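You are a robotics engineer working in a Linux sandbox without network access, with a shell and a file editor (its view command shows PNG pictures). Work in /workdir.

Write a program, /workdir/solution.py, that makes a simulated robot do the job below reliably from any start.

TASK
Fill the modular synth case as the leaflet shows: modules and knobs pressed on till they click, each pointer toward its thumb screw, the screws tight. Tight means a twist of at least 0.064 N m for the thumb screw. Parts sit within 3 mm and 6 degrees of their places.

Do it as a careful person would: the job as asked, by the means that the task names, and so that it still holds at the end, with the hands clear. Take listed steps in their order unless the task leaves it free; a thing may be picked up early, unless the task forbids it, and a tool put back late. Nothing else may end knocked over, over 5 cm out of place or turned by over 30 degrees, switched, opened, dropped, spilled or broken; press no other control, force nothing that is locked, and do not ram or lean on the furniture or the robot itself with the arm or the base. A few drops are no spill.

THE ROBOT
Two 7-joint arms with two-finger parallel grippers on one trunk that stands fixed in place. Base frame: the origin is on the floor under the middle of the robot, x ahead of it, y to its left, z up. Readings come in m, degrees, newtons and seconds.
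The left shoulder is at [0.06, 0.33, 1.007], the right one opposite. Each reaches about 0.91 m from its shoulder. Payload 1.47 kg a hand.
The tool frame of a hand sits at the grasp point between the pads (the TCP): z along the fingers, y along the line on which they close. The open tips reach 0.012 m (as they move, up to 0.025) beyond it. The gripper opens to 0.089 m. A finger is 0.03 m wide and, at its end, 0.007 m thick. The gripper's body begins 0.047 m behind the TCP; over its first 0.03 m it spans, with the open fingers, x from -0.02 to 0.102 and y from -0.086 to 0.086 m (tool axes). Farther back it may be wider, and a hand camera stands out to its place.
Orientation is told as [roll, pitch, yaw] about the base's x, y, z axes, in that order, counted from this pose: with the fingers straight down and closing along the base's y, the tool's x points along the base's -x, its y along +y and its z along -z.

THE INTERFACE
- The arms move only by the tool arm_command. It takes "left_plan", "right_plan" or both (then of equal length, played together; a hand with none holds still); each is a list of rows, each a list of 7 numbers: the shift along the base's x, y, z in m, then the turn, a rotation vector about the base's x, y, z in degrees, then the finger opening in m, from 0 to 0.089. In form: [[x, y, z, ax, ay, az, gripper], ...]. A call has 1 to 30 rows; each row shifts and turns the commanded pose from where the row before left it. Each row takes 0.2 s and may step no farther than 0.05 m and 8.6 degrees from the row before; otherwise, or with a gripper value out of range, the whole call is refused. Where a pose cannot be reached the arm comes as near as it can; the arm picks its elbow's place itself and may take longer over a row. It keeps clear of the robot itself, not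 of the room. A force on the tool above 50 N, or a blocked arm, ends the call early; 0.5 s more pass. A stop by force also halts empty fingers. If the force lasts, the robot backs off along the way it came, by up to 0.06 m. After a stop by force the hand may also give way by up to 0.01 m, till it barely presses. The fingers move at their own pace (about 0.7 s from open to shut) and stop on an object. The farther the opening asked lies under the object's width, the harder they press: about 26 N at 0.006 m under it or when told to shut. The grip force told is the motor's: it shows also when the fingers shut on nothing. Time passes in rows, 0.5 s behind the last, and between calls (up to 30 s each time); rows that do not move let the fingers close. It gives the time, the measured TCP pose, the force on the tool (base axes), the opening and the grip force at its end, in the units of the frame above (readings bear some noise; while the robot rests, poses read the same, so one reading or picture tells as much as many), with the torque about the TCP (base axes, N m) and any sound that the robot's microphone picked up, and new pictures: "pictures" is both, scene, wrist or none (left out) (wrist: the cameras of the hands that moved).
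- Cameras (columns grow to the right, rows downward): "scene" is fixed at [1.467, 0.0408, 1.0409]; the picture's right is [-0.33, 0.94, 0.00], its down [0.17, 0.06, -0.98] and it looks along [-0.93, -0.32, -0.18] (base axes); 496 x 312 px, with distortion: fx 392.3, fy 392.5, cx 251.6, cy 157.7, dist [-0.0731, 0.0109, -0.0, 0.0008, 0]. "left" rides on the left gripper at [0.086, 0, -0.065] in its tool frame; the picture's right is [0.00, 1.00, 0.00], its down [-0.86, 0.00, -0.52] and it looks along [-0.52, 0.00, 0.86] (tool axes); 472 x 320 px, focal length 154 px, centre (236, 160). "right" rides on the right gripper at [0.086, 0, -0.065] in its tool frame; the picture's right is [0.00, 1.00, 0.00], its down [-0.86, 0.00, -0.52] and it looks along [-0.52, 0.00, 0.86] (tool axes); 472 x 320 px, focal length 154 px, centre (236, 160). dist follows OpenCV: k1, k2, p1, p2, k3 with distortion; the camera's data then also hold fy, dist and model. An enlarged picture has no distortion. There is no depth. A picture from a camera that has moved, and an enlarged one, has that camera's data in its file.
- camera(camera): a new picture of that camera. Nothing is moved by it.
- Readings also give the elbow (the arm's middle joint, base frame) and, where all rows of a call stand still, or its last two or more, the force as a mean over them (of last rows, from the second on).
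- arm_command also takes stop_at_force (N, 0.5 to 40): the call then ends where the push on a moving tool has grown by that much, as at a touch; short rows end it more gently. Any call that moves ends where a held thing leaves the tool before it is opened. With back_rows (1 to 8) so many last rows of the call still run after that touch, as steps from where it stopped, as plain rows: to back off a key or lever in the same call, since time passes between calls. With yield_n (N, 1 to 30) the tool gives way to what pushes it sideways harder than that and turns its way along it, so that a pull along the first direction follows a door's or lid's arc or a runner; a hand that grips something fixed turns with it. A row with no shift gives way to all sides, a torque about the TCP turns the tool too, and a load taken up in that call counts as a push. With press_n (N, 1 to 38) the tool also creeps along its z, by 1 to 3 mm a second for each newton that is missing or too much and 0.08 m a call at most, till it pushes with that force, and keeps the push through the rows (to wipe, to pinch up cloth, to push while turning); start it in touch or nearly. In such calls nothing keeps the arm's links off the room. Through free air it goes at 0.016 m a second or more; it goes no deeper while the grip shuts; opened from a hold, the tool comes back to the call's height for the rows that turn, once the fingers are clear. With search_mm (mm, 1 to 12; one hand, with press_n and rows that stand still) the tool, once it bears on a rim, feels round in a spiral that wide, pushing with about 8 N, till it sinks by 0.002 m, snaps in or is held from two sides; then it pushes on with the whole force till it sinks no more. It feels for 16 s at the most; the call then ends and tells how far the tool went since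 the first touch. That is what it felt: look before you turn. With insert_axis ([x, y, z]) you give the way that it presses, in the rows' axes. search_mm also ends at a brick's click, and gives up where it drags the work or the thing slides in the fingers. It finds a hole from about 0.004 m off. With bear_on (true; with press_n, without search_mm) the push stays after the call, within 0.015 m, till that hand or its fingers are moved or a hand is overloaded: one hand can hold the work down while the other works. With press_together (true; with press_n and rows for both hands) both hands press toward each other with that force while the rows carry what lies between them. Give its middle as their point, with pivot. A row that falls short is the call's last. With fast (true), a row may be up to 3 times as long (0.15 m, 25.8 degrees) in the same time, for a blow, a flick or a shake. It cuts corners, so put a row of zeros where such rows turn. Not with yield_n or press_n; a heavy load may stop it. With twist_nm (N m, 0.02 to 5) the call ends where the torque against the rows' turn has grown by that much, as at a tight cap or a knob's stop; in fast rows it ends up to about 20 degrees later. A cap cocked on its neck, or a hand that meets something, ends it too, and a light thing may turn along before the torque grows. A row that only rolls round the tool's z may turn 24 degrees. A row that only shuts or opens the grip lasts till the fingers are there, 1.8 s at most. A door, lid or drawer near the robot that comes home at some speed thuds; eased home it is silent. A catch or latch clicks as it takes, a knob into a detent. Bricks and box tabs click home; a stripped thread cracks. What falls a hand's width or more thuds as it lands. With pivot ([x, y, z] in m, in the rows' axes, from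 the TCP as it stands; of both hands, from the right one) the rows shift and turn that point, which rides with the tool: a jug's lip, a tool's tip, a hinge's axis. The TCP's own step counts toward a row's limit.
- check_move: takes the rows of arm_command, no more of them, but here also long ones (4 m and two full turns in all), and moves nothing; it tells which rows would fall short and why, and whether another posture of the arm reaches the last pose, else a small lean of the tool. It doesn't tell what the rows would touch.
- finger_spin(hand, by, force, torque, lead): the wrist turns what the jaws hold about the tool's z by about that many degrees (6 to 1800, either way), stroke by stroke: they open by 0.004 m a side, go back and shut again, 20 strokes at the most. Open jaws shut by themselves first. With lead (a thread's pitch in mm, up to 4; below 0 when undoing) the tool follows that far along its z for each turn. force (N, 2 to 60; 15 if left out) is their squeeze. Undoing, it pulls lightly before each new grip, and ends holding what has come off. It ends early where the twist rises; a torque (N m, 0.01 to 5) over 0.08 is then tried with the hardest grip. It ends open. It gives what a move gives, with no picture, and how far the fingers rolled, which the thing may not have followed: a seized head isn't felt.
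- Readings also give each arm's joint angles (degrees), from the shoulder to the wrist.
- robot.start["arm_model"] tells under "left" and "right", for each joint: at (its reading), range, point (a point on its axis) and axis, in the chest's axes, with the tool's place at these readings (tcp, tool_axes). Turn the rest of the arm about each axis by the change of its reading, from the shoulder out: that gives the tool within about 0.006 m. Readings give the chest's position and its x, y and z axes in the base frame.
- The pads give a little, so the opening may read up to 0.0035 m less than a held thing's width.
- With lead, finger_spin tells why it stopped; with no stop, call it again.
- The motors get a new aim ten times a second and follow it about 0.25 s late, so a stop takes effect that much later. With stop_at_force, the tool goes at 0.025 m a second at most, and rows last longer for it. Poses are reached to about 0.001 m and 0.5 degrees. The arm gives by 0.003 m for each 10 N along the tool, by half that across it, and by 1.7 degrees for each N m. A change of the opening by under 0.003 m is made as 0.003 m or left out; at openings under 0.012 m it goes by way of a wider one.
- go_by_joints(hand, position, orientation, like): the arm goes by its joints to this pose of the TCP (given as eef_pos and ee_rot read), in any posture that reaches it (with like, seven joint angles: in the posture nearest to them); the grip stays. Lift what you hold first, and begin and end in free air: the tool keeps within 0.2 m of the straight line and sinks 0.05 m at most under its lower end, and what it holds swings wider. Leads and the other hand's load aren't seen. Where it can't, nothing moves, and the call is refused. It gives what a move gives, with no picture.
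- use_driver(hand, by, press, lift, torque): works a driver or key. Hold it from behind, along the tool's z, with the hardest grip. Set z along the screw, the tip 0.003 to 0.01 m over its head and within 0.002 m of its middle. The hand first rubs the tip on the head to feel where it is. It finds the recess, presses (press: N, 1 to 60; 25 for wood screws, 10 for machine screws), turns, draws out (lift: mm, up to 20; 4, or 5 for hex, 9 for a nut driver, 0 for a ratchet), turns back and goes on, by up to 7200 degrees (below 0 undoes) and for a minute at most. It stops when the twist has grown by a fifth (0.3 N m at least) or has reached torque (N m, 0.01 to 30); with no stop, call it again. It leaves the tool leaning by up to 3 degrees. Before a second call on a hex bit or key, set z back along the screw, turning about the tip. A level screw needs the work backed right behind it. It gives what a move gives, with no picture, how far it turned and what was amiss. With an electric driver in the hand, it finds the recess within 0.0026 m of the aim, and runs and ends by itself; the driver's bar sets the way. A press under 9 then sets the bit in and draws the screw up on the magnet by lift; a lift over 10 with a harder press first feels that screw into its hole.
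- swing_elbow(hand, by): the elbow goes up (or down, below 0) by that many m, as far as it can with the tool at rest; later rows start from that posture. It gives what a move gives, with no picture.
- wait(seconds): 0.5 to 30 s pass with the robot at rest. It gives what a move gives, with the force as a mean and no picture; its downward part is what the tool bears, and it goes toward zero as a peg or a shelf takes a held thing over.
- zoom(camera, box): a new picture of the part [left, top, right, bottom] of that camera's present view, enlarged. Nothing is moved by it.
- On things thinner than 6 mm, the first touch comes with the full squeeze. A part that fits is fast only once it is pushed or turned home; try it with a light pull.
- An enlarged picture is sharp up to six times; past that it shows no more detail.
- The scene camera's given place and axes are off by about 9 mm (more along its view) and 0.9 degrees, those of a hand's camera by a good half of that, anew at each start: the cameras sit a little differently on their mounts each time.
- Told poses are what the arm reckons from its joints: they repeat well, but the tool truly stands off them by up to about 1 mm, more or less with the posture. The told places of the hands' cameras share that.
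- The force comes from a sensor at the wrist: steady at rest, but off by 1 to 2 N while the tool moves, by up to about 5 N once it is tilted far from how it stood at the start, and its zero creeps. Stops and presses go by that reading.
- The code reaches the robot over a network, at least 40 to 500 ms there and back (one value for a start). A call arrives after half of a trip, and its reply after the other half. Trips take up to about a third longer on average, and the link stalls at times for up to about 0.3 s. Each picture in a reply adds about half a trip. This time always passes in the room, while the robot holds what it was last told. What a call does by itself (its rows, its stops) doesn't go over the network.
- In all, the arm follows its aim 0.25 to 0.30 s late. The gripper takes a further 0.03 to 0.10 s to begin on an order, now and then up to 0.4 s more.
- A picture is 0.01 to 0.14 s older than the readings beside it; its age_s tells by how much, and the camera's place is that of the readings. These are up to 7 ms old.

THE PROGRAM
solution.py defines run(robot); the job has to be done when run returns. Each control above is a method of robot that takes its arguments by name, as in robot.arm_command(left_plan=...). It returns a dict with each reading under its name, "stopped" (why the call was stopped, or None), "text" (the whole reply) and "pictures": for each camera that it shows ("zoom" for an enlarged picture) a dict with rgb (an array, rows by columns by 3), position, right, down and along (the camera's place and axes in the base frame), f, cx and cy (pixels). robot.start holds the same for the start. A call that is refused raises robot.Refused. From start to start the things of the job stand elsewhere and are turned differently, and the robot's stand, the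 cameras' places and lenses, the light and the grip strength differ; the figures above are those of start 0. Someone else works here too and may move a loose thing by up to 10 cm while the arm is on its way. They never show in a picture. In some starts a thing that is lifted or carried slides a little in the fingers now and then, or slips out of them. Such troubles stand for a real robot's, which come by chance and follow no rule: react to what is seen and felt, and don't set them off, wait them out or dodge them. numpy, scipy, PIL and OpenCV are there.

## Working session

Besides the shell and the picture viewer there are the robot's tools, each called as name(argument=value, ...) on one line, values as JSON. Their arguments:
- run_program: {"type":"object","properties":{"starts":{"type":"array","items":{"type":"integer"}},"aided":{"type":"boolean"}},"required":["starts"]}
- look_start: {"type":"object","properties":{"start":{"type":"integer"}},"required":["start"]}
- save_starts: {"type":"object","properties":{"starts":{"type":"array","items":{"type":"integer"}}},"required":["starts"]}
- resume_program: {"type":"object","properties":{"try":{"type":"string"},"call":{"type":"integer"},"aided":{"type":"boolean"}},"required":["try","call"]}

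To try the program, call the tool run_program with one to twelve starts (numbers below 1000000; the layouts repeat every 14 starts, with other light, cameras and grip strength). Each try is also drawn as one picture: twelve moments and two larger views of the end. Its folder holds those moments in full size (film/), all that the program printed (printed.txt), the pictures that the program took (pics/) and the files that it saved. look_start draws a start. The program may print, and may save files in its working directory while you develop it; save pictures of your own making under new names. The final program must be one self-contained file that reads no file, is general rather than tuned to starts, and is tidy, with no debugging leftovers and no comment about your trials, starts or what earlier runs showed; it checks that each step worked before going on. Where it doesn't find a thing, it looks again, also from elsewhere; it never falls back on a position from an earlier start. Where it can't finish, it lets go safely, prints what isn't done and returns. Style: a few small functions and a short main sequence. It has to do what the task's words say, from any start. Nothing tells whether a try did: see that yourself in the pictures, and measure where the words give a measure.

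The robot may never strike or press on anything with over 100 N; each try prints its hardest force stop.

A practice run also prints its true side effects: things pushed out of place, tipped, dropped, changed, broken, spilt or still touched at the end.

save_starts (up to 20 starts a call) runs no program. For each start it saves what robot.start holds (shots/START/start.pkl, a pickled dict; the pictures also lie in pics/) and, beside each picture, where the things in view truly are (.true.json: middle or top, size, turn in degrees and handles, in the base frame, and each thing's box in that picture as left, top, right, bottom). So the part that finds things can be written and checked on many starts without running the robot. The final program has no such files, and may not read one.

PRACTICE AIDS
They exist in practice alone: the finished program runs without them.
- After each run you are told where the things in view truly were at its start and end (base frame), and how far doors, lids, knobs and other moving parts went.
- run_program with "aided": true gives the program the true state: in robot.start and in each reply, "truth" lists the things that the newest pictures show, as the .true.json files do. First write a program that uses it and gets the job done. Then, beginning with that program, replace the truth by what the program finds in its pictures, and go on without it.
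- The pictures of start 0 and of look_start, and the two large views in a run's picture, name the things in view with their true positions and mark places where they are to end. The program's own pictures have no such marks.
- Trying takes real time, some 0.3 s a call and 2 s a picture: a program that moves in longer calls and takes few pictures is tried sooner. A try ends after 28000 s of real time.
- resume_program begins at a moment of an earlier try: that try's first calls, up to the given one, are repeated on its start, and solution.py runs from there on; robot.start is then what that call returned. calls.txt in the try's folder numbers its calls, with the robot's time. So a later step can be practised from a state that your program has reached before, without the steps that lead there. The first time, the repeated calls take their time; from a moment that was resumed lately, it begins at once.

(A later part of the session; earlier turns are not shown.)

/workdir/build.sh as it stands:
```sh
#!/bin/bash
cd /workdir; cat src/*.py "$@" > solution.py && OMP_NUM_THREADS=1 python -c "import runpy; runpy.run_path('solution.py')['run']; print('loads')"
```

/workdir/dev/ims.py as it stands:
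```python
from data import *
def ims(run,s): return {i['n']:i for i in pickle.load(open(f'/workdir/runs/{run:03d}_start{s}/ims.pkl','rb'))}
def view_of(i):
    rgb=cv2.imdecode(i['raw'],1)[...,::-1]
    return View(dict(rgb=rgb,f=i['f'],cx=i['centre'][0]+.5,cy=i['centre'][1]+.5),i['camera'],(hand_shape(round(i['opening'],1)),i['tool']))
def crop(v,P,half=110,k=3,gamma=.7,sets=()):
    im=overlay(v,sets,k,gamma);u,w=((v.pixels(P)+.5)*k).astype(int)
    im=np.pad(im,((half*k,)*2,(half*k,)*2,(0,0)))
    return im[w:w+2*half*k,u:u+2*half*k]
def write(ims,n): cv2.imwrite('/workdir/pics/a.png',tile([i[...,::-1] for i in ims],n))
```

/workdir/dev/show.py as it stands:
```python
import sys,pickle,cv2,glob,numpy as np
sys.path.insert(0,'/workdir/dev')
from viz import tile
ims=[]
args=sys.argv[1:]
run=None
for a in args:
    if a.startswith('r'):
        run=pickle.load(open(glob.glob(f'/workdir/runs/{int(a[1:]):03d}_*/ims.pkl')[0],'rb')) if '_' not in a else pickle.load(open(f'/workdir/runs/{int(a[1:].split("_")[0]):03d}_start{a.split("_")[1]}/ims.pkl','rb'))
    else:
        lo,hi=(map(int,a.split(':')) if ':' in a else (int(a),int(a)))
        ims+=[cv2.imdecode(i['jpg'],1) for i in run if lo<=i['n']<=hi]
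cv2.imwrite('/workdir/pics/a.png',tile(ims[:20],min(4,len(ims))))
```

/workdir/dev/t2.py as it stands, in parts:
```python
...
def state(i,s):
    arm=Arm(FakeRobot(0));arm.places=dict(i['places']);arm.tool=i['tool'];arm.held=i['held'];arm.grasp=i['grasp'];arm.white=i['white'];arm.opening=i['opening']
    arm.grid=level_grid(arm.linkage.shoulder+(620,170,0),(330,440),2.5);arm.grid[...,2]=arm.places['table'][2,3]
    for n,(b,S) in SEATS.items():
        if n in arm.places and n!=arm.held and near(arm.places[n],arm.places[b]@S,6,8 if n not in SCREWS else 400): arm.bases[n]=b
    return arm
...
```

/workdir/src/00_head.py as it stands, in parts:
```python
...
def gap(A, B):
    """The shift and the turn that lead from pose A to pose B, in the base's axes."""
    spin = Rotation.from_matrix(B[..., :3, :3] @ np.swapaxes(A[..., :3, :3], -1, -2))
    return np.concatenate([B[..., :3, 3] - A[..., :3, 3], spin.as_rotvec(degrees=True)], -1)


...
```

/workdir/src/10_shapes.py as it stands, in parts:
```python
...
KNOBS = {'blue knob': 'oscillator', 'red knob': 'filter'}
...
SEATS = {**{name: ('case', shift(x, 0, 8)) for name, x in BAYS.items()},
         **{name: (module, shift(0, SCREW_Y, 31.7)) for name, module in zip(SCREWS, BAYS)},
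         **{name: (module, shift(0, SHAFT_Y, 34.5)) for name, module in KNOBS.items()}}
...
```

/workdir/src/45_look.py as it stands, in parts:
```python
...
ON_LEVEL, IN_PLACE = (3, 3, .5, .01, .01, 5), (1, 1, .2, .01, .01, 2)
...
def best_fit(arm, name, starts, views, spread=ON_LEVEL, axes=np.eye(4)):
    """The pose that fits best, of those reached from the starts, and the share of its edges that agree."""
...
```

run_program(starts=[700,701,702,703,704,705,706,707,708,709,710,711])

```text
start 700: the program ran to its end; ended at 1321 s after 614 calls; force stops 0; side effects: none; picture: runs/046_start700/film.png
truly, at the start (base frame, m): modular synth case middle [0.759, -0.198, 0.752], turned -63.0 degrees; oscillator module middle [0.588, -0.245, 0.756], turned -178.0 degrees; noise module middle [0.921, -0.282, 0.756], turned 174.0 degrees; filter module middle [0.479, -0.23, 0.756], turned -155.0 degrees; thumb screw middle [0.628, -0.421, 0.738], turned -29.0 degrees; thumb screw middle [0.679, -0.392, 0.738], turned 66.0 degrees; thumb screw middle [0.579, -0.42, 0.738], turned 106.0 degrees; blue knob middle [0.499, -0.453, 0.738], turned 6.0 degrees; red knob middle [0.422, -0.411, 0.738], turned -91.0 degrees; screw block middle [0.525, -0.372, 0.738], turned 180.0 degrees; modular synth leaflet middle [0.693, -0.582, 0.863], turned -180.0 degrees
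truly, at the end (base frame, m): modular synth case middle [0.679, -0.189, 0.752], turned -64.0 degrees; oscillator module middle [0.659, -0.148, 0.764], turned -64.0 degrees; noise module middle [0.681, -0.193, 0.764], turned -63.0 degrees; filter module middle [0.701, -0.235, 0.764], turned -64.0 degrees; thumb screw middle [0.709, -0.124, 0.773], turned 118.0 degrees; thumb screw middle [0.732, -0.169, 0.773], turned 125.0 degrees; thumb screw middle [0.752, -0.21, 0.773], turned 108.0 degrees; blue knob middle [0.675, -0.14, 0.781], turned -64.0 degrees; red knob middle [0.718, -0.227, 0.781], turned -63.0 degrees; screw block middle [0.523, -0.373, 0.738], turned 180.0 degrees
{'oscillator': [-0.1, 0.2, 0.2], 'noise': [-0.3, 0.4, 0.5], 'filter': [-0.3, 0.3, 0.2], 'screw 1': [1.2, 0.2, 0.2], 'screw 2': [1.3, -0.7, -0.0], 'screw 3': [0.4, 0.1, 0.0], 'blue knob': [0.5, -0.4, -0.3], 'red knob': [0.4, 0.4, 0.5]}
troubles: None clock 1320.8 calls 614
MB 214

start 701: the program ran to its end; ended at 1355 s after 581 calls; force stops 0; side effects: none; picture: runs/046_start701/film.png
truly, at the start (base frame, m): modular synth case middle [0.744, -0.173, 0.752], turned -169.0 degrees; oscillator module middle [0.559, -0.117, 0.756], turned -179.0 degrees; noise module middle [0.93, -0.301, 0.756], turned -180.0 degrees; filter module middle [0.486, -0.121, 0.756], turned -180.0 degrees; thumb screw middle [0.475, -0.331, 0.738], turned 64.0 degrees; thumb screw middle [0.589, -0.328, 0.738], turned -140.0 degrees; thumb screw middle [0.528, -0.02, 0.738], turned -18.0 degrees; blue knob middle [0.772, -0.345, 0.738], turned -62.0 degrees; red knob middle [0.708, -0.346, 0.738], turned 49.0 degrees; modular synth leaflet middle [0.69, -0.484, 0.863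], turned 180.0 degrees; screw block middle [0.525, -0.272, 0.738], turned 180.0 degrees
truly, at the end (base frame, m): modular synth case middle [0.703, -0.169, 0.752], turned -175.0 degrees; oscillator module middle [0.749, -0.164, 0.764], turned -175.0 degrees; noise module middle [0.698, -0.169, 0.764], turned -175.0 degrees; filter module middle [0.653, -0.174, 0.764], turned -175.0 degrees; thumb screw middle [0.704, -0.225, 0.773], turned 98.0 degrees; thumb screw middle [0.754, -0.22, 0.773], turned 76.0 degrees; thumb screw middle [0.658, -0.229, 0.773], turned 115.0 degrees; blue knob middle [0.75, -0.182, 0.781], turned -174.0 degrees; red knob middle [0.654, -0.192, 0.781], turned -175.0 degrees; screw block middle [0.525, -0.272, 0.738], turned -180.0 degrees; modular synth leaflet middle [0.69, -0.484, 0.863], turned 180.0 degrees
{'oscillator': [-0.3, 0.1, -0.1], 'noise': [0.3, -0.2, 0.5], 'filter': [0.7, 0.2, 0.1], 'screw 1': [1.0, -0.4, -0.3], 'screw 2': [1.1, -0.4, 0.4], 'screw 3': [-1.0, -0.2, 0.3], 'blue knob': [-0.3, -0.3, 0.0], 'red knob': [-0.6, 0.5, -0.2]}
troubles: None clock 1355.4 calls 581
MB 591

start 702: the program ran to its end; ended at 1398 s after 646 calls; force stops 0; side effects: none; picture: runs/046_start702/film.png
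truly, at the start (base frame, m): modular synth case middle [0.776, -0.121, 0.752], turned -180.0 degrees; oscillator module middle [0.617, 0.033, 0.756], turned -167.0 degrees; noise module middle [0.74, -0.263, 0.75], turned 90.0 degrees; filter module middle [0.502, 0.093, 0.756], turned -146.0 degrees; thumb screw middle [0.502, -0.28, 0.738], turned 21.0 degrees; thumb screw middle [0.606, -0.133, 0.738], turned -29.0 degrees; thumb screw middle [0.44, -0.231, 0.738], turned 97.0 degrees; blue knob middle [0.608, -0.268, 0.738], turned 128.0 degrees; red knob middle [0.57, -0.082, 0.738], turned 95.0 degrees; modular synth leaflet middle [0.708, -0.43, 0.863], turned 179.0 degrees; screw block middle [0.525, -0.222, 0.738], turned 180.0 degrees
truly, at the end (base frame, m): modular synth case middle [0.714, -0.145, 0.752], turned 172.0 degrees; oscillator module middle [0.759, -0.152, 0.764], turned 171.0 degrees; noise module middle [0.708, -0.144, 0.764], turned 171.0 degrees; filter module middle [0.663, -0.138, 0.764], turned 171.0 degrees; thumb screw middle [0.7, -0.2, 0.773], turned 102.0 degrees; thumb screw middle [0.751, -0.207, 0.773], turned 109.0 degrees; thumb screw middle [0.655, -0.193, 0.773], turned 99.0 degrees; blue knob middle [0.756, -0.17, 0.781], turned 172.0 degrees; red knob middle [0.661, -0.155, 0.781], turned 172.0 degrees; screw block middle [0.525, -0.222, 0.738], turned -180.0 degrees; modular synth leaflet middle [0.708, -0.43, 0.863], turned 179.0 degrees
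{'oscillator': [-0.3, 0.3, -0.3], 'noise': [0.5, 0.0, 0.4], 'filter': [0.2, 0.1, -0.3], 'screw 1': [1.3, -0.3, -0.0], 'screw 2': [1.7, -0.0, 0.0], 'screw 3': [0.9, -0.8, 0.1], 'blue knob': [0.2, 0.4, -0.3], 'red knob': [0.1, 0.7, 0.4]}
troubles: ['[83] the oscillator is no longer where it was', '[111] a move was stopped in row 6 : the held thing left the tool', '[240] a move was stopped in row 9 : the held thing left the tool'] clock 1397.6 calls 646
MB 215

start 703: the program ran to its end; ended at 1626 s after 671 calls; force stops 0; side effects: none; picture: runs/046_start703/film.png
truly, at the start (base frame, m): modular synth case middle [0.741, -0.107, 0.752], turned 2.0 degrees; oscillator module middle [0.569, -0.068, 0.756], turned -177.0 degrees; noise module middle [0.71, -0.235, 0.75], turned 87.0 degrees; filter module middle [0.489, -0.065, 0.756], turned -176.0 degrees; thumb screw middle [0.832, -0.312, 0.738], turned -153.0 degrees; thumb screw middle [0.56, -0.341, 0.738], turned -165.0 degrees; thumb screw middle [0.471, -0.328, 0.738], turned -176.0 degrees; blue knob middle [0.441, -0.37, 0.738], turned 97.0 degrees; red knob middle [0.722, -0.298, 0.738], turned 63.0 degrees; screw block middle [0.525, -0.272, 0.738], turned 180.0 degrees; modular synth leaflet middle [0.69, -0.484, 0.863], turned 180.0 degrees
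truly, at the end (base frame, m): modular synth case middle [0.661, -0.121, 0.752], turned 1.0 degrees; oscillator module middle [0.616, -0.122, 0.764], turned 1.0 degrees; noise module middle [0.666, -0.121, 0.764], turned 1.0 degrees; filter module middle [0.712, -0.12, 0.764], turned 0.0 degrees; thumb screw middle [0.711, -0.065, 0.773], turned 124.0 degrees; thumb screw middle [0.666, -0.065, 0.773], turned 97.0 degrees; thumb screw middle [0.615, -0.066, 0.773], turned 134.0 degrees; blue knob middle [0.615, -0.104, 0.781], turned 1.0 degrees; red knob middle [0.712, -0.102, 0.781], turned 0.0 degrees; screw block middle [0.525, -0.273, 0.738], turned 179.0 degrees; modular synth leaflet middle [0.69, -0.484, 0.863], turned 180.0 degrees
{'oscillator': [0.4, -0.0, 0.1], 'noise': [0.6, 0.4, -0.3], 'filter': [-0.3, 0.1, -0.5], 'screw 1': [0.5, 0.5, -0.1], 'screw 2': [0.9, 0.3, 0.1], 'screw 3': [0.2, 0.4, 0.3], 'blue knob': [0.5, -0.6, 0.3], 'red knob': [0.5, -0.2, -0.0]}
troubles: None clock 1625.9 calls 671
MB 570

start 704: the program ran to its end; ended at 1661 s after 751 calls; force stops 0; side effects: none; picture: runs/046_start704/film.png
truly, at the start (base frame, m): modular synth case middle [0.701, -0.111, 0.752], turned -88.0 degrees; oscillator module middle [0.571, -0.016, 0.756], turned -7.0 degrees; noise module middle [0.871, -0.128, 0.75], turned -143.0 degrees; filter module middle [0.455, -0.067, 0.756], turned -179.0 degrees; thumb screw middle [0.416, -0.309, 0.738], turned 3.0 degrees; thumb screw middle [0.445, -0.227, 0.738], turned 63.0 degrees; thumb screw middle [0.594, -0.159, 0.738], turned -13.0 degrees; blue knob middle [0.555, -0.234, 0.738], turned -62.0 degrees; red knob middle [0.601, -0.246, 0.738], turned -94.0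 degrees; modular synth leaflet middle [0.69, -0.384, 0.863], turned 180.0 degrees; screw block middle [0.525, -0.172, 0.738], turned 180.0 degrees
truly, at the end (base frame, m): modular synth case middle [0.665, -0.116, 0.752], turned -71.0 degrees; oscillator module middle [0.65, -0.073, 0.764], turned -70.0 degrees; noise module middle [0.667, -0.121, 0.764], turned -70.0 degrees; filter module middle [0.682, -0.164, 0.764], turned -70.0 degrees; thumb screw middle [0.735, -0.146, 0.773], turned 56.0 degrees; thumb screw middle [0.719, -0.103, 0.773], turned 79.0 degrees; thumb screw middle [0.703, -0.055, 0.773], turned 57.0 degrees; blue knob middle [0.667, -0.067, 0.781], turned -70.0 degrees; red knob middle [0.699, -0.158, 0.781], turned -70.0 degrees; screw block middle [0.525, -0.172, 0.738], turned -180.0 degrees; modular synth leaflet middle [0.69, -0.384, 0.863], turned 180.0 degrees
{'oscillator': [0.4, 0.3, -0.1], 'noise': [-0.3, 0.2, 0.5], 'filter': [-0.3, 0.3, -0.1], 'screw 1': [0.4, -0.0, 0.0], 'screw 2': [1.4, -0.8, -0.1], 'screw 3': [0.6, -1.0, 0.1], 'blue knob': [0.8, 0.1, -0.1], 'red knob': [1.0, 0.1, 0.0]}
troubles: None clock 1661.0 calls 751
MB 587

start 705: the program ran to its end; ended at 1461 s after 680 calls; force stops 0; side effects: none; picture: runs/046_start705/film.png
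truly, at the start (base frame, m): modular synth case middle [0.702, -0.209, 0.752], turned -97.0 degrees; oscillator module middle [0.558, -0.258, 0.756], turned 178.0 degrees; noise module middle [0.906, -0.16, 0.75], turned 165.0 degrees; filter module middle [0.457, -0.199, 0.756], turned -157.0 degrees; thumb screw middle [0.438, -0.4, 0.738], turned 27.0 degrees; thumb screw middle [0.47, -0.303, 0.738], turned -146.0 degrees; thumb screw middle [0.729, -0.389, 0.738], turned 85.0 degrees; blue knob middle [0.49, -0.42, 0.738], turned 94.0 degrees; red knob middle [0.573, -0.455, 0.738], turned 151.0 degrees; screw block middle [0.525, -0.372, 0.738], turned 180.0 degrees; modular synth leaflet middle [0.69, -0.584, 0.863], turned 180.0 degrees
truly, at the end (base frame, m): modular synth case middle [0.684, -0.21, 0.752], turned -97.0 degrees; oscillator module middle [0.69, -0.165, 0.764], turned -97.0 degrees; noise module middle [0.683, -0.215, 0.764], turned -97.0 degrees; filter module middle [0.678, -0.26, 0.764], turned -97.0 degrees; thumb screw middle [0.739, -0.222, 0.773], turned 122.0 degrees; thumb screw middle [0.733, -0.267, 0.773], turned 109.0 degrees; thumb screw middle [0.745, -0.172, 0.773], turned 115.0 degrees; blue knob middle [0.708, -0.167, 0.781], turned -97.0 degrees; red knob middle [0.696, -0.263, 0.781], turned -96.0 degrees; screw block middle [0.525, -0.372, 0.738], turned 180.0 degrees
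{'oscillator': [-0.3, 0.5, 0.4], 'noise': [-0.2, 0.0, 0.7], 'filter': [-0.2, -0.1, -0.5], 'screw 1': [0.8, -0.2, 0.1], 'screw 2': [0.9, 0.5, -0.1], 'screw 3': [1.2, -0.3, -0.1], 'blue knob': [0.4, 0.0, -0.0], 'red knob': [0.2, 0.8, 0.9]}
troubles: ['[538] the blue knob is no longer where it was'] clock 1460.6 calls 680
MB 247

start 706: the program ran to its end; ended at 1384 s after 604 calls; force stops 0; side effects: none; picture: runs/046_start706/film.png
truly, at the start (base frame, m): modular synth case middle [0.748, -0.2, 0.752], turned -168.0 degrees; oscillator module middle [0.553, -0.169, 0.756], turned 177.0 degrees; noise module middle [0.929, -0.27, 0.756], turned 180.0 degrees; filter module middle [0.491, 0.006, 0.756], turned 157.0 degrees; thumb screw middle [0.532, -0.349, 0.738], turned -129.0 degrees; thumb screw middle [0.578, -0.329, 0.738], turned 161.0 degrees; thumb screw middle [0.718, -0.078, 0.738], turned -29.0 degrees; blue knob middle [0.703, -0.348, 0.738], turned -123.0 degrees; red knob middle [0.419, -0.259, 0.738], turned 69.0 degrees; modular synth leaflet middle [0.69, -0.484, 0.863], turned 180.0 degrees; screw block middle [0.525, -0.272, 0.738], turned 180.0 degrees
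truly, at the end (base frame, m): modular synth case middle [0.695, -0.162, 0.752], turned -168.0 degrees; oscillator module middle [0.74, -0.152, 0.764], turned -168.0 degrees; noise module middle [0.69, -0.163, 0.764], turned -168.0 degrees; filter module middle [0.645, -0.172, 0.764], turned -169.0 degrees; thumb screw middle [0.751, -0.207, 0.773], turned 101.0 degrees; thumb screw middle [0.701, -0.217, 0.773], turned 117.0 degrees; thumb screw middle [0.656, -0.227, 0.773], turned 79.0 degrees; blue knob middle [0.743, -0.17, 0.781], turned -166.0 degrees; red knob middle [0.649, -0.189, 0.781], turned -168.0 degrees; screw block middle [0.525, -0.272, 0.738], turned -180.0 degrees; modular synth leaflet middle [0.69, -0.484, 0.863], turned 180.0 degrees
{'oscillator': [-0.2, 0.2, 0.2], 'noise': [-0.0, 0.0, -0.2], 'filter': [0.4, -0.0, 0.2], 'screw 1': [0.1, -0.3, -0.4], 'screw 2': [-0.2, -0.6, 0.3], 'screw 3': [0.6, -1.0, -0.0], 'blue knob': [0.1, -0.6, 1.4], 'red knob': [0.4, 0.1, 0.3]}
troubles: None clock 1384.2 calls 604
MB 562

start 707: the program ran to its end; ended at 1364 s after 617 calls; force stops 0; side effects: none; picture: runs/046_start707/film.png
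truly, at the start (base frame, m): modular synth case middle [0.77, -0.239, 0.752], turned -92.0 degrees; oscillator module middle [0.568, -0.139, 0.756], turned 3.0 degrees; noise module middle [0.906, -0.2, 0.75], turned -7.0 degrees; filter module middle [0.471, -0.165, 0.756], turned 165.0 degrees; thumb screw middle [0.478, -0.323, 0.738], turned 15.0 degrees; thumb screw middle [0.632, -0.186, 0.738], turned 101.0 degrees; thumb screw middle [0.69, -0.072, 0.738], turned 136.0 degrees; blue knob middle [0.521, -0.347, 0.738], turned 7.0 degrees; red knob middle [0.665, -0.142, 0.738], turned -16.0 degrees; screw block middle [0.525, -0.272, 0.738], turned 180.0 degrees
truly, at the end (base frame, m): modular synth case middle [0.69, -0.227, 0.752], turned -92.0 degrees; oscillator module middle [0.692, -0.182, 0.764], turned -93.0 degrees; noise module middle [0.69, -0.232, 0.764], turned -92.0 degrees; filter module middle [0.688, -0.278, 0.764], turned -92.0 degrees; thumb screw middle [0.746, -0.234, 0.773], turned 92.0 degrees; thumb screw middle [0.748, -0.184, 0.773], turned 91.0 degrees; thumb screw middle [0.744, -0.28, 0.773], turned 93.0 degrees; blue knob middle [0.71, -0.182, 0.781], turned -94.0 degrees; red knob middle [0.706, -0.278, 0.781], turned -93.0 degrees; screw block middle [0.525, -0.272, 0.738], turned 180.0 degrees; modular synth leaflet middle [0.69, -0.484, 0.863], turned 180.0 degrees
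{'oscillator': [0.1, -0.1, 0.0], 'noise': [-0.1, -0.5, 0.2], 'filter': [-0.0, 0.2, -0.0], 'screw 1': [0.3, 0.1, 0.2], 'screw 2': [1.0, -0.6, 0.2], 'screw 3': [0.9, 0.2, 0.2], 'blue knob': [0.5, -1.1, -1.0], 'red knob': [0.3, -0.4, -0.3]}
troubles: None clock 1364.3 calls 617
MB 215

start 708: the program ran to its end; ended at 1474 s after 707 calls; force stops 0; side effects: none; picture: runs/046_start708/film.png
truly, at the start (base frame, m): modular synth case middle [0.726, -0.079, 0.752], turned 77.0 degrees; oscillator module middle [0.583, -0.073, 0.756], turned 176.0 degrees; noise module middle [0.87, -0.296, 0.75], turned 112.0 degrees; filter module middle [0.458, -0.156, 0.756], turned 170.0 degrees; thumb screw middle [0.556, 0.036, 0.738], turned 178.0 degrees; thumb screw middle [0.632, -0.282, 0.738], turned -8.0 degrees; thumb screw middle [0.761, -0.349, 0.738], turned -48.0 degrees; blue knob middle [0.726, -0.268, 0.738], turned 171.0 degrees; red knob middle [0.626, -0.339, 0.738], turned 124.0 degrees; screw block middle [0.525, -0.272, 0.738], turned 180.0 degrees
truly, at the end (base frame, m): modular synth case middle [0.726, -0.08, 0.752], turned 77.0 degrees; oscillator module middle [0.716, -0.124, 0.764], turned 77.0 degrees; noise module middle [0.727, -0.074, 0.764], turned 77.0 degrees; filter module middle [0.737, -0.03, 0.764], turned 77.0 degrees; thumb screw middle [0.661, -0.112, 0.773], turned 96.0 degrees; thumb screw middle [0.672, -0.062, 0.773], turned 107.0 degrees; thumb screw middle [0.682, -0.018, 0.773], turned 50.0 degrees; blue knob middle [0.698, -0.12, 0.781], turned 78.0 degrees; red knob middle [0.72, -0.026, 0.781], turned 78.0 degrees; screw block middle [0.525, -0.273, 0.738], turned 180.0 degrees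; modular synth leaflet middle [0.7, -0.484, 0.863], turned 180.0 degrees
{'oscillator': [0.1, -0.0, 0.3], 'noise': [0.1, 0.8, 0.2], 'filter': [-0.1, 0.2, 0.1], 'screw 1': [0.4, 0.1, 0.0], 'screw 2': [0.5, -0.2, -0.0], 'screw 3': [1.0, -0.2, 0.0], 'blue knob': [1.4, -0.8, 0.0], 'red knob': [0.9, 0.7, -0.1]}
troubles: ['[231] a move was stopped in row 1 : the held thing left the tool', '[615] the red knob is no longer where it was'] clock 1473.6 calls 707
MB 564

start 709: the program ran to its end; ended at 1534 s after 659 calls; force stops 0; side effects: none; picture: runs/046_start709/film.png
truly, at the start (base frame, m): modular synth case middle [0.738, -0.286, 0.752], turned 180.0 degrees; oscillator module middle [0.566, -0.255, 0.756], turned -180.0 degrees; noise module middle [0.919, -0.25, 0.75], turned 6.0 degrees; filter module middle [0.493, -0.234, 0.756], turned -179.0 degrees; thumb screw middle [0.731, -0.411, 0.738], turned 6.0 degrees; thumb screw middle [0.664, -0.411, 0.738], turned -109.0 degrees; thumb screw middle [0.536, -0.44, 0.738], turned -113.0 degrees; blue knob middle [0.615, -0.442, 0.738], turned 61.0 degrees; red knob middle [0.698, -0.061, 0.738], turned -40.0 degrees; screw block middle [0.525, -0.372, 0.738], turned 180.0 degrees; modular synth leaflet middle [0.688, -0.578, 0.863], turned 178.0 degrees
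truly, at the end (base frame, m): modular synth case middle [0.717, -0.276, 0.752], turned -180.0 degrees; oscillator module middle [0.763, -0.276, 0.764], turned -180.0 degrees; noise module middle [0.712, -0.276, 0.764], turned -179.0 degrees; filter module middle [0.666, -0.276, 0.764], turned -180.0 degrees; thumb screw middle [0.763, -0.332, 0.773], turned 91.0 degrees; thumb screw middle [0.712, -0.332, 0.773], turned 106.0 degrees; thumb screw middle [0.667, -0.332, 0.773], turned 91.0 degrees; blue knob middle [0.763, -0.294, 0.781], turned -179.0 degrees; red knob middle [0.666, -0.294, 0.781], turned -179.0 degrees; screw block middle [0.525, -0.372, 0.738], turned -180.0 degrees
{'oscillator': [-0.3, -0.0, -0.5], 'noise': [0.2, -0.3, 0.3], 'filter': [-0.7, -0.1, 0.3], 'screw 1': [0.6, -0.7, 0.1], 'screw 2': [0.5, -0.9, -0.0], 'screw 3': [0.6, -0.7, 0.1], 'blue knob': [0.2, 0.5, 0.3], 'red knob': [0.2, -1.3, 0.7]}
troubles: None clock 1533.7 calls 659
MB 603

start 710: the program ran to its end; ended at 1416 s after 614 calls; force stops 0; side effects: none; picture: runs/046_start710/film.png
truly, at the start (base frame, m): modular synth case middle [0.748, -0.183, 0.752], turned -74.0 degrees; oscillator module middle [0.575, -0.165, 0.756], turned -164.0 degrees; noise module middle [0.911, -0.333, 0.756], turned -170.0 degrees; filter module middle [0.48, -0.261, 0.756], turned 175.0 degrees; thumb screw middle [0.784, -0.342, 0.738], turned -92.0 degrees; thumb screw middle [0.486, -0.443, 0.738], turned 58.0 degrees; thumb screw middle [0.416, -0.295, 0.738], turned 70.0 degrees; blue knob middle [0.436, -0.161, 0.738], turned -79.0 degrees; red knob middle [0.682, -0.382, 0.738], turned 86.0 degrees; screw block middle [0.525, -0.372, 0.738],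 turned 180.0 degrees; modular synth leaflet middle [0.69, -0.584, 0.863], turned 180.0 degrees
truly, at the end (base frame, m): modular synth case middle [0.685, -0.177, 0.752], turned -75.0 degrees; oscillator module middle [0.673, -0.132, 0.764], turned -75.0 degrees; noise module middle [0.686, -0.181, 0.764], turned -75.0 degrees; filter module middle [0.698, -0.226, 0.764], turned -75.0 degrees; thumb screw middle [0.74, -0.167, 0.773], turned 83.0 degrees; thumb screw middle [0.727, -0.118, 0.773], turned 104.0 degrees; thumb screw middle [0.752, -0.211, 0.773], turned 89.0 degrees; blue knob middle [0.69, -0.128, 0.781], turned -75.0 degrees; red knob middle [0.715, -0.221, 0.781], turned -79.0 degrees; screw block middle [0.525, -0.373, 0.738], turned 180.0 degrees
{'oscillator': [-0.5, 0.6, -0.4], 'noise': [-0.1, 0.2, -0.5], 'filter': [0.0, 0.5, -0.5], 'screw 1': [1.1, -0.5, -0.1], 'screw 2': [1.2, -0.3, -0.1], 'screw 3': [1.1, 0.0, -0.1], 'blue knob': [1.2, 0.0, 0.2], 'red knob': [0.9, -1.2, -2.0]}
troubles: None clock 1415.7 calls 614
MB 599

start 711: the program ran to its end; ended at 1280 s after 569 calls; force stops 0; side effects: none; picture: runs/046_start711/film.png
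truly, at the start (base frame, m): modular synth case middle [0.687, -0.316, 0.752], turned 88.0 degrees; oscillator module middle [0.671, -0.089, 0.756], turned -177.0 degrees; noise module middle [0.882, -0.22, 0.75], turned 51.0 degrees; filter module middle [0.545, -0.163, 0.756], turned -179.0 degrees; thumb screw middle [0.432, -0.412, 0.738], turned 162.0 degrees; thumb screw middle [0.498, -0.425, 0.738], turned 116.0 degrees; thumb screw middle [0.552, -0.31, 0.738], turned -13.0 degrees; blue knob middle [0.545, -0.431, 0.738], turned -17.0 degrees; red knob middle [0.545, -0.272, 0.738], turned 171.0 degrees; screw block middle [0.525, -0.372, 0.738], turned 180.0 degrees; modular synth leaflet middle [0.704, -0.57, 0.863], turned 178.0 degrees
truly, at the end (base frame, m): modular synth case middle [0.685, -0.316, 0.752], turned 89.0 degrees; oscillator module middle [0.684, -0.362, 0.764], turned 89.0 degrees; noise module middle [0.685, -0.311, 0.765], turned 88.0 degrees; filter module middle [0.687, -0.265, 0.764], turned 88.0 degrees; thumb screw middle [0.628, -0.361, 0.773], turned 94.0 degrees; thumb screw middle [0.631, -0.264, 0.773], turned 98.0 degrees; thumb screw middle [0.629, -0.31, 0.773], turned 106.0 degrees; blue knob middle [0.666, -0.361, 0.781], turned 89.0 degrees; red knob middle [0.669, -0.265, 0.781], turned 90.0 degrees; screw block middle [0.525, -0.372, 0.738], turned -180.0 degrees
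{'oscillator': [-0.3, 0.0, -0.1], 'noise': [0.1, 0.4, -0.2], 'filter': [0.0, 0.4, -0.8], 'screw 1': [0.5, 0.1, 0.0], 'screw 2': [0.1, -0.6, 0.0], 'screw 3': [0.2, -0.6, -0.0], 'blue knob': [0.6, -0.7, 0.5], 'red knob': [0.3, -0.1, 0.3]}
troubles: None clock 1279.9 calls 569
MB 534
```

```bash
cd /workdir && ls runs/046_start710/ && grep -l leant runs/046*/trace.txt; grep -n "push_on red" runs/046_start710/trace.txt; awk '/push_on red/{p=1} p' runs/046_start710/trace.txt | sed 's/  */ /g' | cut -c1-250
```

```text
calls.txt
film
film.png
ims.pkl
pics
printed.txt
solution.py
surveys.pkl
trace.txt
326:[554 t1323] push_on red knob q [ 14.  20.   4. 112.  -2.  34.   2.]
[554 t1323] push_on red knob q [ 14. 20. 4. 112. -2. 34. 2.]
[554 t1323] locate case q [ 14. 20. 4. 112. -2. 34. 2.]
[556 t1325] fit 173 case 0.89 [ 685.7 -177.8 751. ] d [-0.1 0. -0. -0. -0. 0. ]
[556 t1325] locate red knob q [ 12. 14. 2. 118. -1. 33. 0.]
[558 t1329] fit 174 red knob 0.87 [ 682.6 -383.3 738. ] d [-0.4 -0.1 -0.1 -0. 0. 0.3]
[558 t1329] plan red knob w20 c0.75 t0@-130 > t0@7 filter [ 715.2 -221.8 799.2] True 1.0s
[563 t1338] fit 175 red knob 0.93 [ 682.5 -382.5 738. ] d [-0.1 0.8 0. -0. -0. 0.3]
[575 t1357] SWING [ 22. 48. -22. 72. 18. 63. 100.] [ 7. 46. 0. 73. -0. 62. 109.] dev 6.0 room 10.0 leaf 195.0
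[575 t1358] * go_by_joints {} | stop: | heard: None F [0.5, -0.9, -0.3] T [0.16, 0.06, 0.0] p [0.7143, -0.2414, 0.8319] w 0.0196 q [7.6, 45.8, 0.2, 72.6, -0.5, 61.7, 109.4] {}
[577 t1360] fit 176 red knob held 0.85 [ 715.2 -221.9 812.5] d [ 0.1 -0. -0.3 -0.3 -0.1 0.7]
[579 t1361] fit 177 filter 0.86 [ 697.9 -225.5 762.8] d [ 0.1 0.9 -0.1 0. 0. -0.4]
[580 t1361] fit 178 red knob held 0.85 [ 715.3 -222.2 804. ] d [ 0. 0. -0. 0.1 -0.1 0.1]
[582 t1365] * arm_command {'stop_at_force': 3} | stop: stopped in row 5 : touch | heard: None F [0.4, -0.8, -0.2] T [0.14, 0.04, 0.01] p [0.7155, -0.2215, 0.8104] w 0.0196 q [11.7, 48.3, -3.6, 72.1, 3.3, 59.7, 129.1] {}
[583 t1372] * arm_command {'press_n': 10, 'search_mm': 3, 'insert_axis': [0, 0, -1]} | stop: stopped in row 2 : it sank and bears again, or is held from two sides | heard: None F [0.4, -1.5, 0.7] T [0.15, 0.08, 0.02] p [0.7138, -0.2221, 0.8011] w 0.0
[583 t1372] let_go q [ 12. 47. -4. 76. 4. 56. 128.]
[584 t1373] * arm_command {'yield_n': 2} | stop: | heard: None F [0.6, -0.7, 0.4] T [0.17, 0.09, 0.02] p [0.7138, -0.2222, 0.8012] w 0.0196 q [11.8, 47.4, -3.7, 75.5, 3.7, 55.8, 128.2] {}
[596 t1391] * arm_command {'stop_at_force': 3} | stop: stopped in row 5 : touch | heard: None F [0.7, -0.8, 0.7] T [0.12, 0.06, 0.0] p [0.7141, -0.2219, 0.8143] w 0.0 q [-3.2, 49.5, 19.4, 71.7, -16.8, 61.7, 8.6] {}
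[597 t1393] * arm_command {'stop_at_force': 18} | stop: stopped in row 5 : touch | heard: None F [-0.2, -1.0, 0.9] T [0.15, 0.1, 0.01] p [0.7145, -0.2217, 0.8143] w 0.0 q [-3.1, 49.4, 19.3, 71.9, -16.6, 61.4, 8.5] {}
[598 t1395] * arm_command {'stop_at_force': 26} | stop: stopped in row 6 : touch | heard: snap F [0.0, -0.9, 0.7] T [0.12, 0.1, 0.01] p [0.7147, -0.222, 0.8132] w 0.0 q [-3.0, 49.4, 19.0, 72.0, -16.5, 61.2, 8.4] {}
[598 t1395] let_go q [ -3. 49. 19. 72. -16. 61. 8.]
[599 t1396] * arm_command {'yield_n': 2} | stop: | heard: None F [0.3, -1.0, 0.2] T [0.13, 0.08, 0.02] p [0.7149, -0.2219, 0.8133] w 0.0 q [-3.0, 49.5, 19.0, 72.0, -16.5, 61.2, 8.4] {}
[601 t1398] sits_well red knob q [ -3. 48. 19. 71. -16. 64. 8.]
[601 t1398] locate case q [ -3. 48. 19. 71. -16. 64. 8.]
[605 t1403] SWING [-10. 15. 25. 118. -12. 34. 8.] [ 14. 14. 0. 118. -0. 33. -0.] dev 4.0 room 81.0 leaf 191.0
[605 t1404] * go_by_joints {} | stop: | heard: None F [0.6, -1.0, -0.3] T [0.17, 0.06, 0.06] p [0.6085, -0.1961, 0.8914] w 0.01 q [13.0, 13.6, 0.8, 118.0, -0.6, 33.5, 0.4] {}
[606 t1404] fit 179 case 0.90 [ 685.1 -177.7 751. ] d [-0.6 0.1 0. 0. 0. -0.2]
[606 t1404] locate red knob q [ 13. 14. 1. 118. -1. 34. 0.]
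[608 t1407] fit 180 red knob 0.91 [ 715.5 -222.2 780. ] d [ 0.9 -1.2 0. 0. 0. -2. ]
[608 t1407] recover q [ 10. 20. -1. 111. 1. 34. -1.]
[609 t1408] let_go q [ 10. 20. -1. 111. 1. 34. -1.]
[610 t1410] * arm_command {'yield_n': 2} | stop: | heard: None F [0.3, -0.8, -0.2] T [0.14, 0.02, 0.05] p [0.6477, -0.2324, 0.8802] w 0.01 q [10.0, 19.9, -0.7, 111.0, 0.7, 34.1, -0.6] {}
```

```bash
cd /workdir && python - <<'E'
import glob,ast,numpy as np
v=[]
for f in sorted(glob.glob('runs/0[3-9]*/printed.txt')):
    for l in open(f):
        if l.startswith("{'osc"):
            d=ast.literal_eval(l)
            for k in('blue knob','red knob'):
                if k in d: v.append((d[k][2],f.split('/')[1],k))
a=np.array([x[0] for x in v]);print(len(a),a.std(),np.percentile(abs(a),[50,90,99]))
print([x for x in v if abs(x[0])>1.2])
E
python dev/show.py r46_710 175:181 && echo ok
```

```text
168 0.6452334277638248 [0.3   1.    2.033]
[(1.7, '033_start201', 'blue knob'), (-2.1, '034_start308', 'blue knob'), (-2.1, '042_start516', 'blue knob'), (-1.5, '045_start619', 'blue knob'), (-1.9, '045_start621', 'red knob'), (1.8, '045_start625', 'blue knob'), (1.4, '046_start706', 'blue knob'), (-2.0, '046_start710', 'red knob')]
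ok
```

View /workdir/pics/a.png

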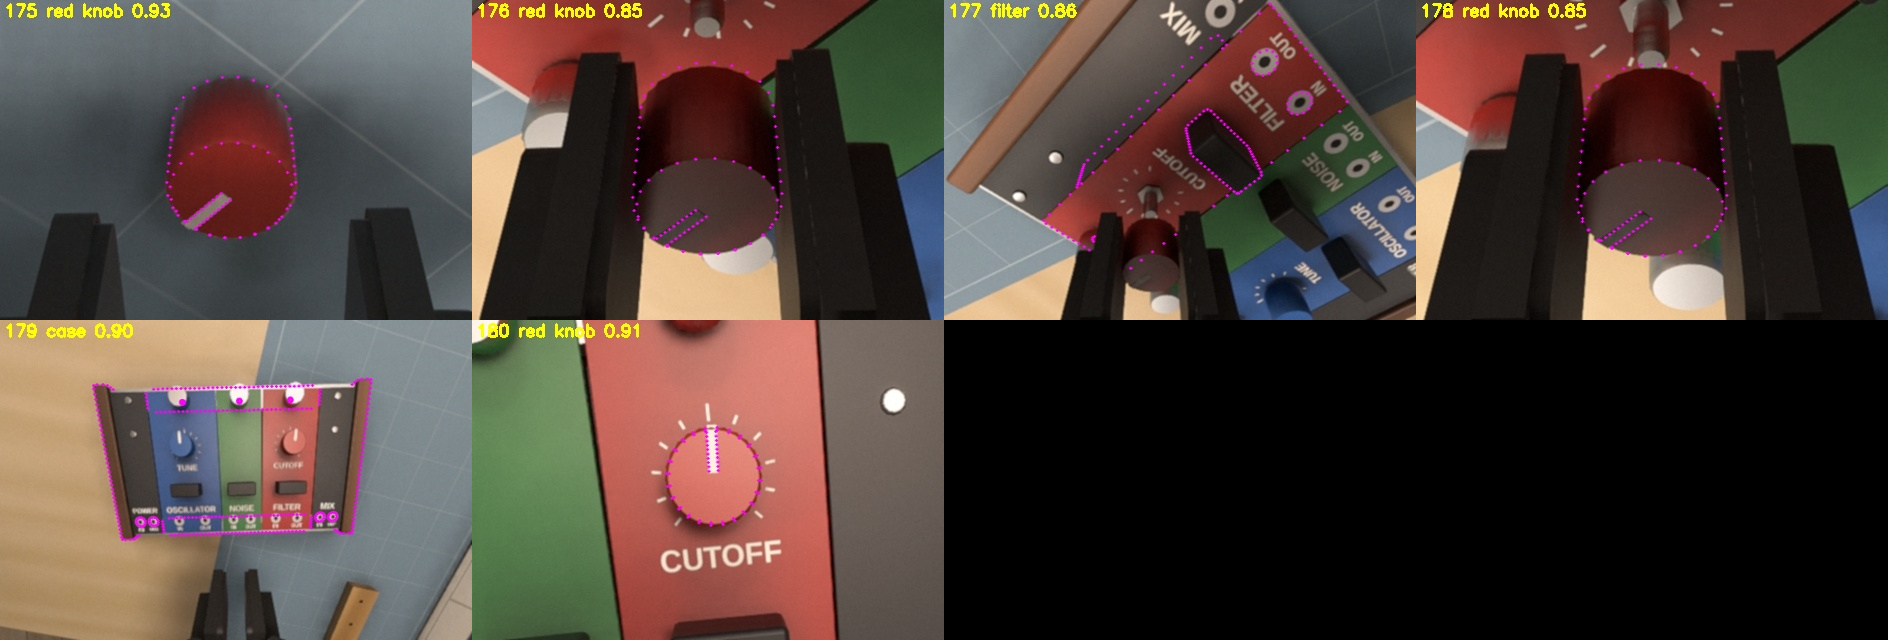

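```bash
cd /workdir && ./build.sh && cd dev && cat > t50.py <<'E'
from t2 import *
tr={700:(0,1),701:(1,0),702:(1,1),703:(0,0),704:(0,0),705:(0,1),706:(2,1),707:(-1,-1),708:(1,1),709:(1,1),710:(0,-4),711:(0,2)}
for s in tr:
    I=ims(46,s)
    for k,n in enumerate(KNOBS):
        i=[i for i in I.values() if i['name']==n and not i['held']][-1]
        arm=state(i,0);v=view_of(i);seat=arm.places[KNOBS[n]]@SEATS[n][1]
        out=[]
        for sp in (IN_PLACE,(1,1,.2,.01,.01,5),(2,2,.2,.01,.01,10),(3,3,.5,.01,.01,5),(3,3,.5,.01,.01,20)):
            T,sh=best_fit(arm,n,[seat],[v],sp); out.append(f'{gap(seat,T)[5]:5.1f} {sh:.2f}')
        print(s,n[:3],f'{tr[s][k]:3d}',' | '.join(out),flush=True)
E
OMP_NUM_THREADS=1 python t50.py
```

```text
loads
700 blu   0  -0.3 0.87 |  -0.4 0.87 |  -0.4 0.87 |  -0.4 0.87 |  -0.4 0.87
700 red   1   0.5 0.88 |   0.6 0.88 |   0.6 0.87 |   0.5 0.87 |   0.5 0.87
701 blu   1   0.0 0.87 |   0.0 0.85 |   0.0 0.87 |   0.1 0.87 |   0.1 0.87
701 red   0  -0.2 0.87 |  -0.2 0.87 |  -0.2 0.85 |  -0.1 0.85 |  -0.1 0.85
702 blu   1  -0.4 0.93 |  -0.4 0.93 |  -0.4 0.93 |  -0.3 0.87 |  -0.3 0.85
702 red   1   0.4 0.85 |   0.5 0.85 |   0.6 0.88 |   0.7 0.88 |   0.7 0.88
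703 blu   0   0.3 0.90 |   0.4 0.90 |   0.4 0.90 |   0.3 0.90 |   0.3 0.90
703 red   0  -0.0 0.88 |  -0.0 0.88 |   0.0 0.88 |  -0.1 0.88 |  -0.1 0.90
704 blu   0  -0.1 0.90 |  -0.1 0.90 |  -0.1 0.90 |  -0.1 0.90 |  -0.1 0.90
704 red   0   0.0 0.88 |   0.0 0.88 |   0.0 0.88 |   0.0 0.88 |   0.0 0.88
705 blu   0   0.0 0.93 |  -0.1 0.90 |  -0.1 0.90 |  -0.1 0.91 |  -0.1 0.91
705 red   1   0.9 0.90 |   1.2 0.91 |   1.2 0.91 |   1.1 0.85 |   1.2 0.88
706 blu   2   1.4 0.87 |   1.8 0.88 |   1.9 0.88 |   2.2 0.91 |   2.1 0.91
706 red   1   0.3 0.73 |   0.4 0.73 |   0.4 0.73 |   0.5 0.73 |   0.3 0.69
707 blu  -1  -1.0 0.90 |  -1.3 0.88 |  -1.3 0.88 |  -1.2 0.90 |  -1.3 0.90
707 red  -1  -0.3 0.91 |  -0.4 0.90 |  -0.4 0.90 |  -0.4 0.90 |  -0.4 0.90
708 blu   1  -0.0 0.90 |   0.1 0.85 |   0.0 0.88 |  -0.0 0.88 |  -0.0 0.88
708 red   1  -0.1 0.93 |  -0.1 0.93 |   0.0 0.90 |   0.1 0.87 |   0.1 0.87
709 blu   1   0.3 0.88 |   0.4 0.87 |   0.4 0.90 |   0.5 0.90 |   0.5 0.90
709 red   1   0.7 0.87 |   0.8 0.87 |   0.8 0.87 |   0.9 0.88 |   0.9 0.87
710 blu   0   0.1 0.90 |   0.2 0.90 |   0.2 0.91 |   0.1 0.88 |   0.1 0.88
710 red  -4  -2.0 0.90 |  -3.2 0.94 |  -3.4 0.91 |  -3.1 0.91 |  -3.5 0.90
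711 blu   0   0.4 0.85 |   0.6 0.88 |   0.9 0.84 |   0.7 0.84 |   0.6 0.87
711 red   2   0.4 0.88 |   0.8 0.84 |   1.1 0.82 |   0.8 0.84 |   1.1 0.84
```

```bash
cd /workdir && ls -t dev | head -80 | tr '\n' ' '; echo; cat dev/surv.py | head -50; grep -l "random" dev/*.py | tr '\n' ' '; ls shots | tr '\n' ' '
```

```text
t50.py t45.py t44.py trace.py t43.py t42.py t41.py t40.py drop4.py t39.py t38.py drop3.py t37.py drop.py drop2.py t35.py t36.py t34.py tumb.pkl t33.py resume.py mkresume.py t32.py t31.py flip.py t30.py modonly.py t26.py t25.py t24.py noscrews.py sol_v5_trace.py press_stats.py t23.py t22.py t21.py probe.py t20.py t9.py t19.py t17.py t18.py edgeviz.py t16.py sol_a.py t15.py t14.py t13.py t12.py t11.py t10.py t8.py e13.py t7.py t3.py t4.py t5.py first.pkl t6.py e12.py e11.py surv.py post1.py t2.py t1.py t.py t_screw.py sub.py e10.py tr.sh e9.py ims.py t_lay.py show.py t_plan.py data.py joint.pkl t_joint.py e8.py t_cal.py 
from ims import *
import os
def cam_of(j):
    axes=Rotation.from_matrix(np.transpose([j['right'],j['down'],j['along']])).as_matrix()
    return pose(np.multiply(j['position'],1000),axes)
def surv(run,s,first=10,n=9):
    d=f'/workdir/runs/{run:03d}_start{s}/'
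    I=ims(run,s);i=I[min(I)];M=inv(i['tool'])@i['camera']
    arm=Arm(FakeRobot(s)) if os.path.exists(f'/workdir/shots/{s}') else Arm(FakeRobot(0))
    M0=arm.mount
    fs=[f for f in sorted(glob.glob(d+'pics/*_zoom.json')) if int(os.path.basename(f).split('_')[0])>=first][:n]
    views=[]
    for f in fs:
        j=json.load(open(f));tool=cam_of(j)@inv(M0);j['rgb']=cv2.imread(f[:-4]+'png')[...,::-1]
        views.append(View(j,tool@M,(hand_shape(88),tool)))
    arm.mount=M;arm.white=i['white'];arm.places=dict(i['places'])
    arm.grid=level_grid(arm.linkage.shoulder+(620,170,0),(330,440),2.5);arm.grid[...,2]=arm.places['table'][2,3]
    return arm,views
if __name__=='__main__':
    arm,views=surv(int(sys.argv[1]),int(sys.argv[2]),int(sys.argv[3]),int(sys.argv[4]))
    write([v.rgb.astype(np.uint8) for v in views],3)
def survey_calls(run,s):
    """call numbers of the first survey's zooms"""
    z=[int(l.split()[0]) for l in open(f'/workdir/runs/{run:03d}_start{s}/calls.txt') if 'zoom' in l]
    return z[3:12]
def first_survey(run,s):
    arm,views=surv(run,s,0,12)
    return arm,views[3:]
def surveys(run,s): return [(S['call'],[view_of(v) for v in S['views']]) for S in pickle.load(open(f'/workdir/runs/{run:03d}_start{s}/surveys.pkl','rb'))]
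dev/drop.py dev/drop2.py dev/drop3.py dev/drop4.py dev/sol_a.py dev/sol_v5_trace.py dev/t30.py dev/t38.py 0 1 10 11 12 13 2 3 4 5 6 7 8 9 
```

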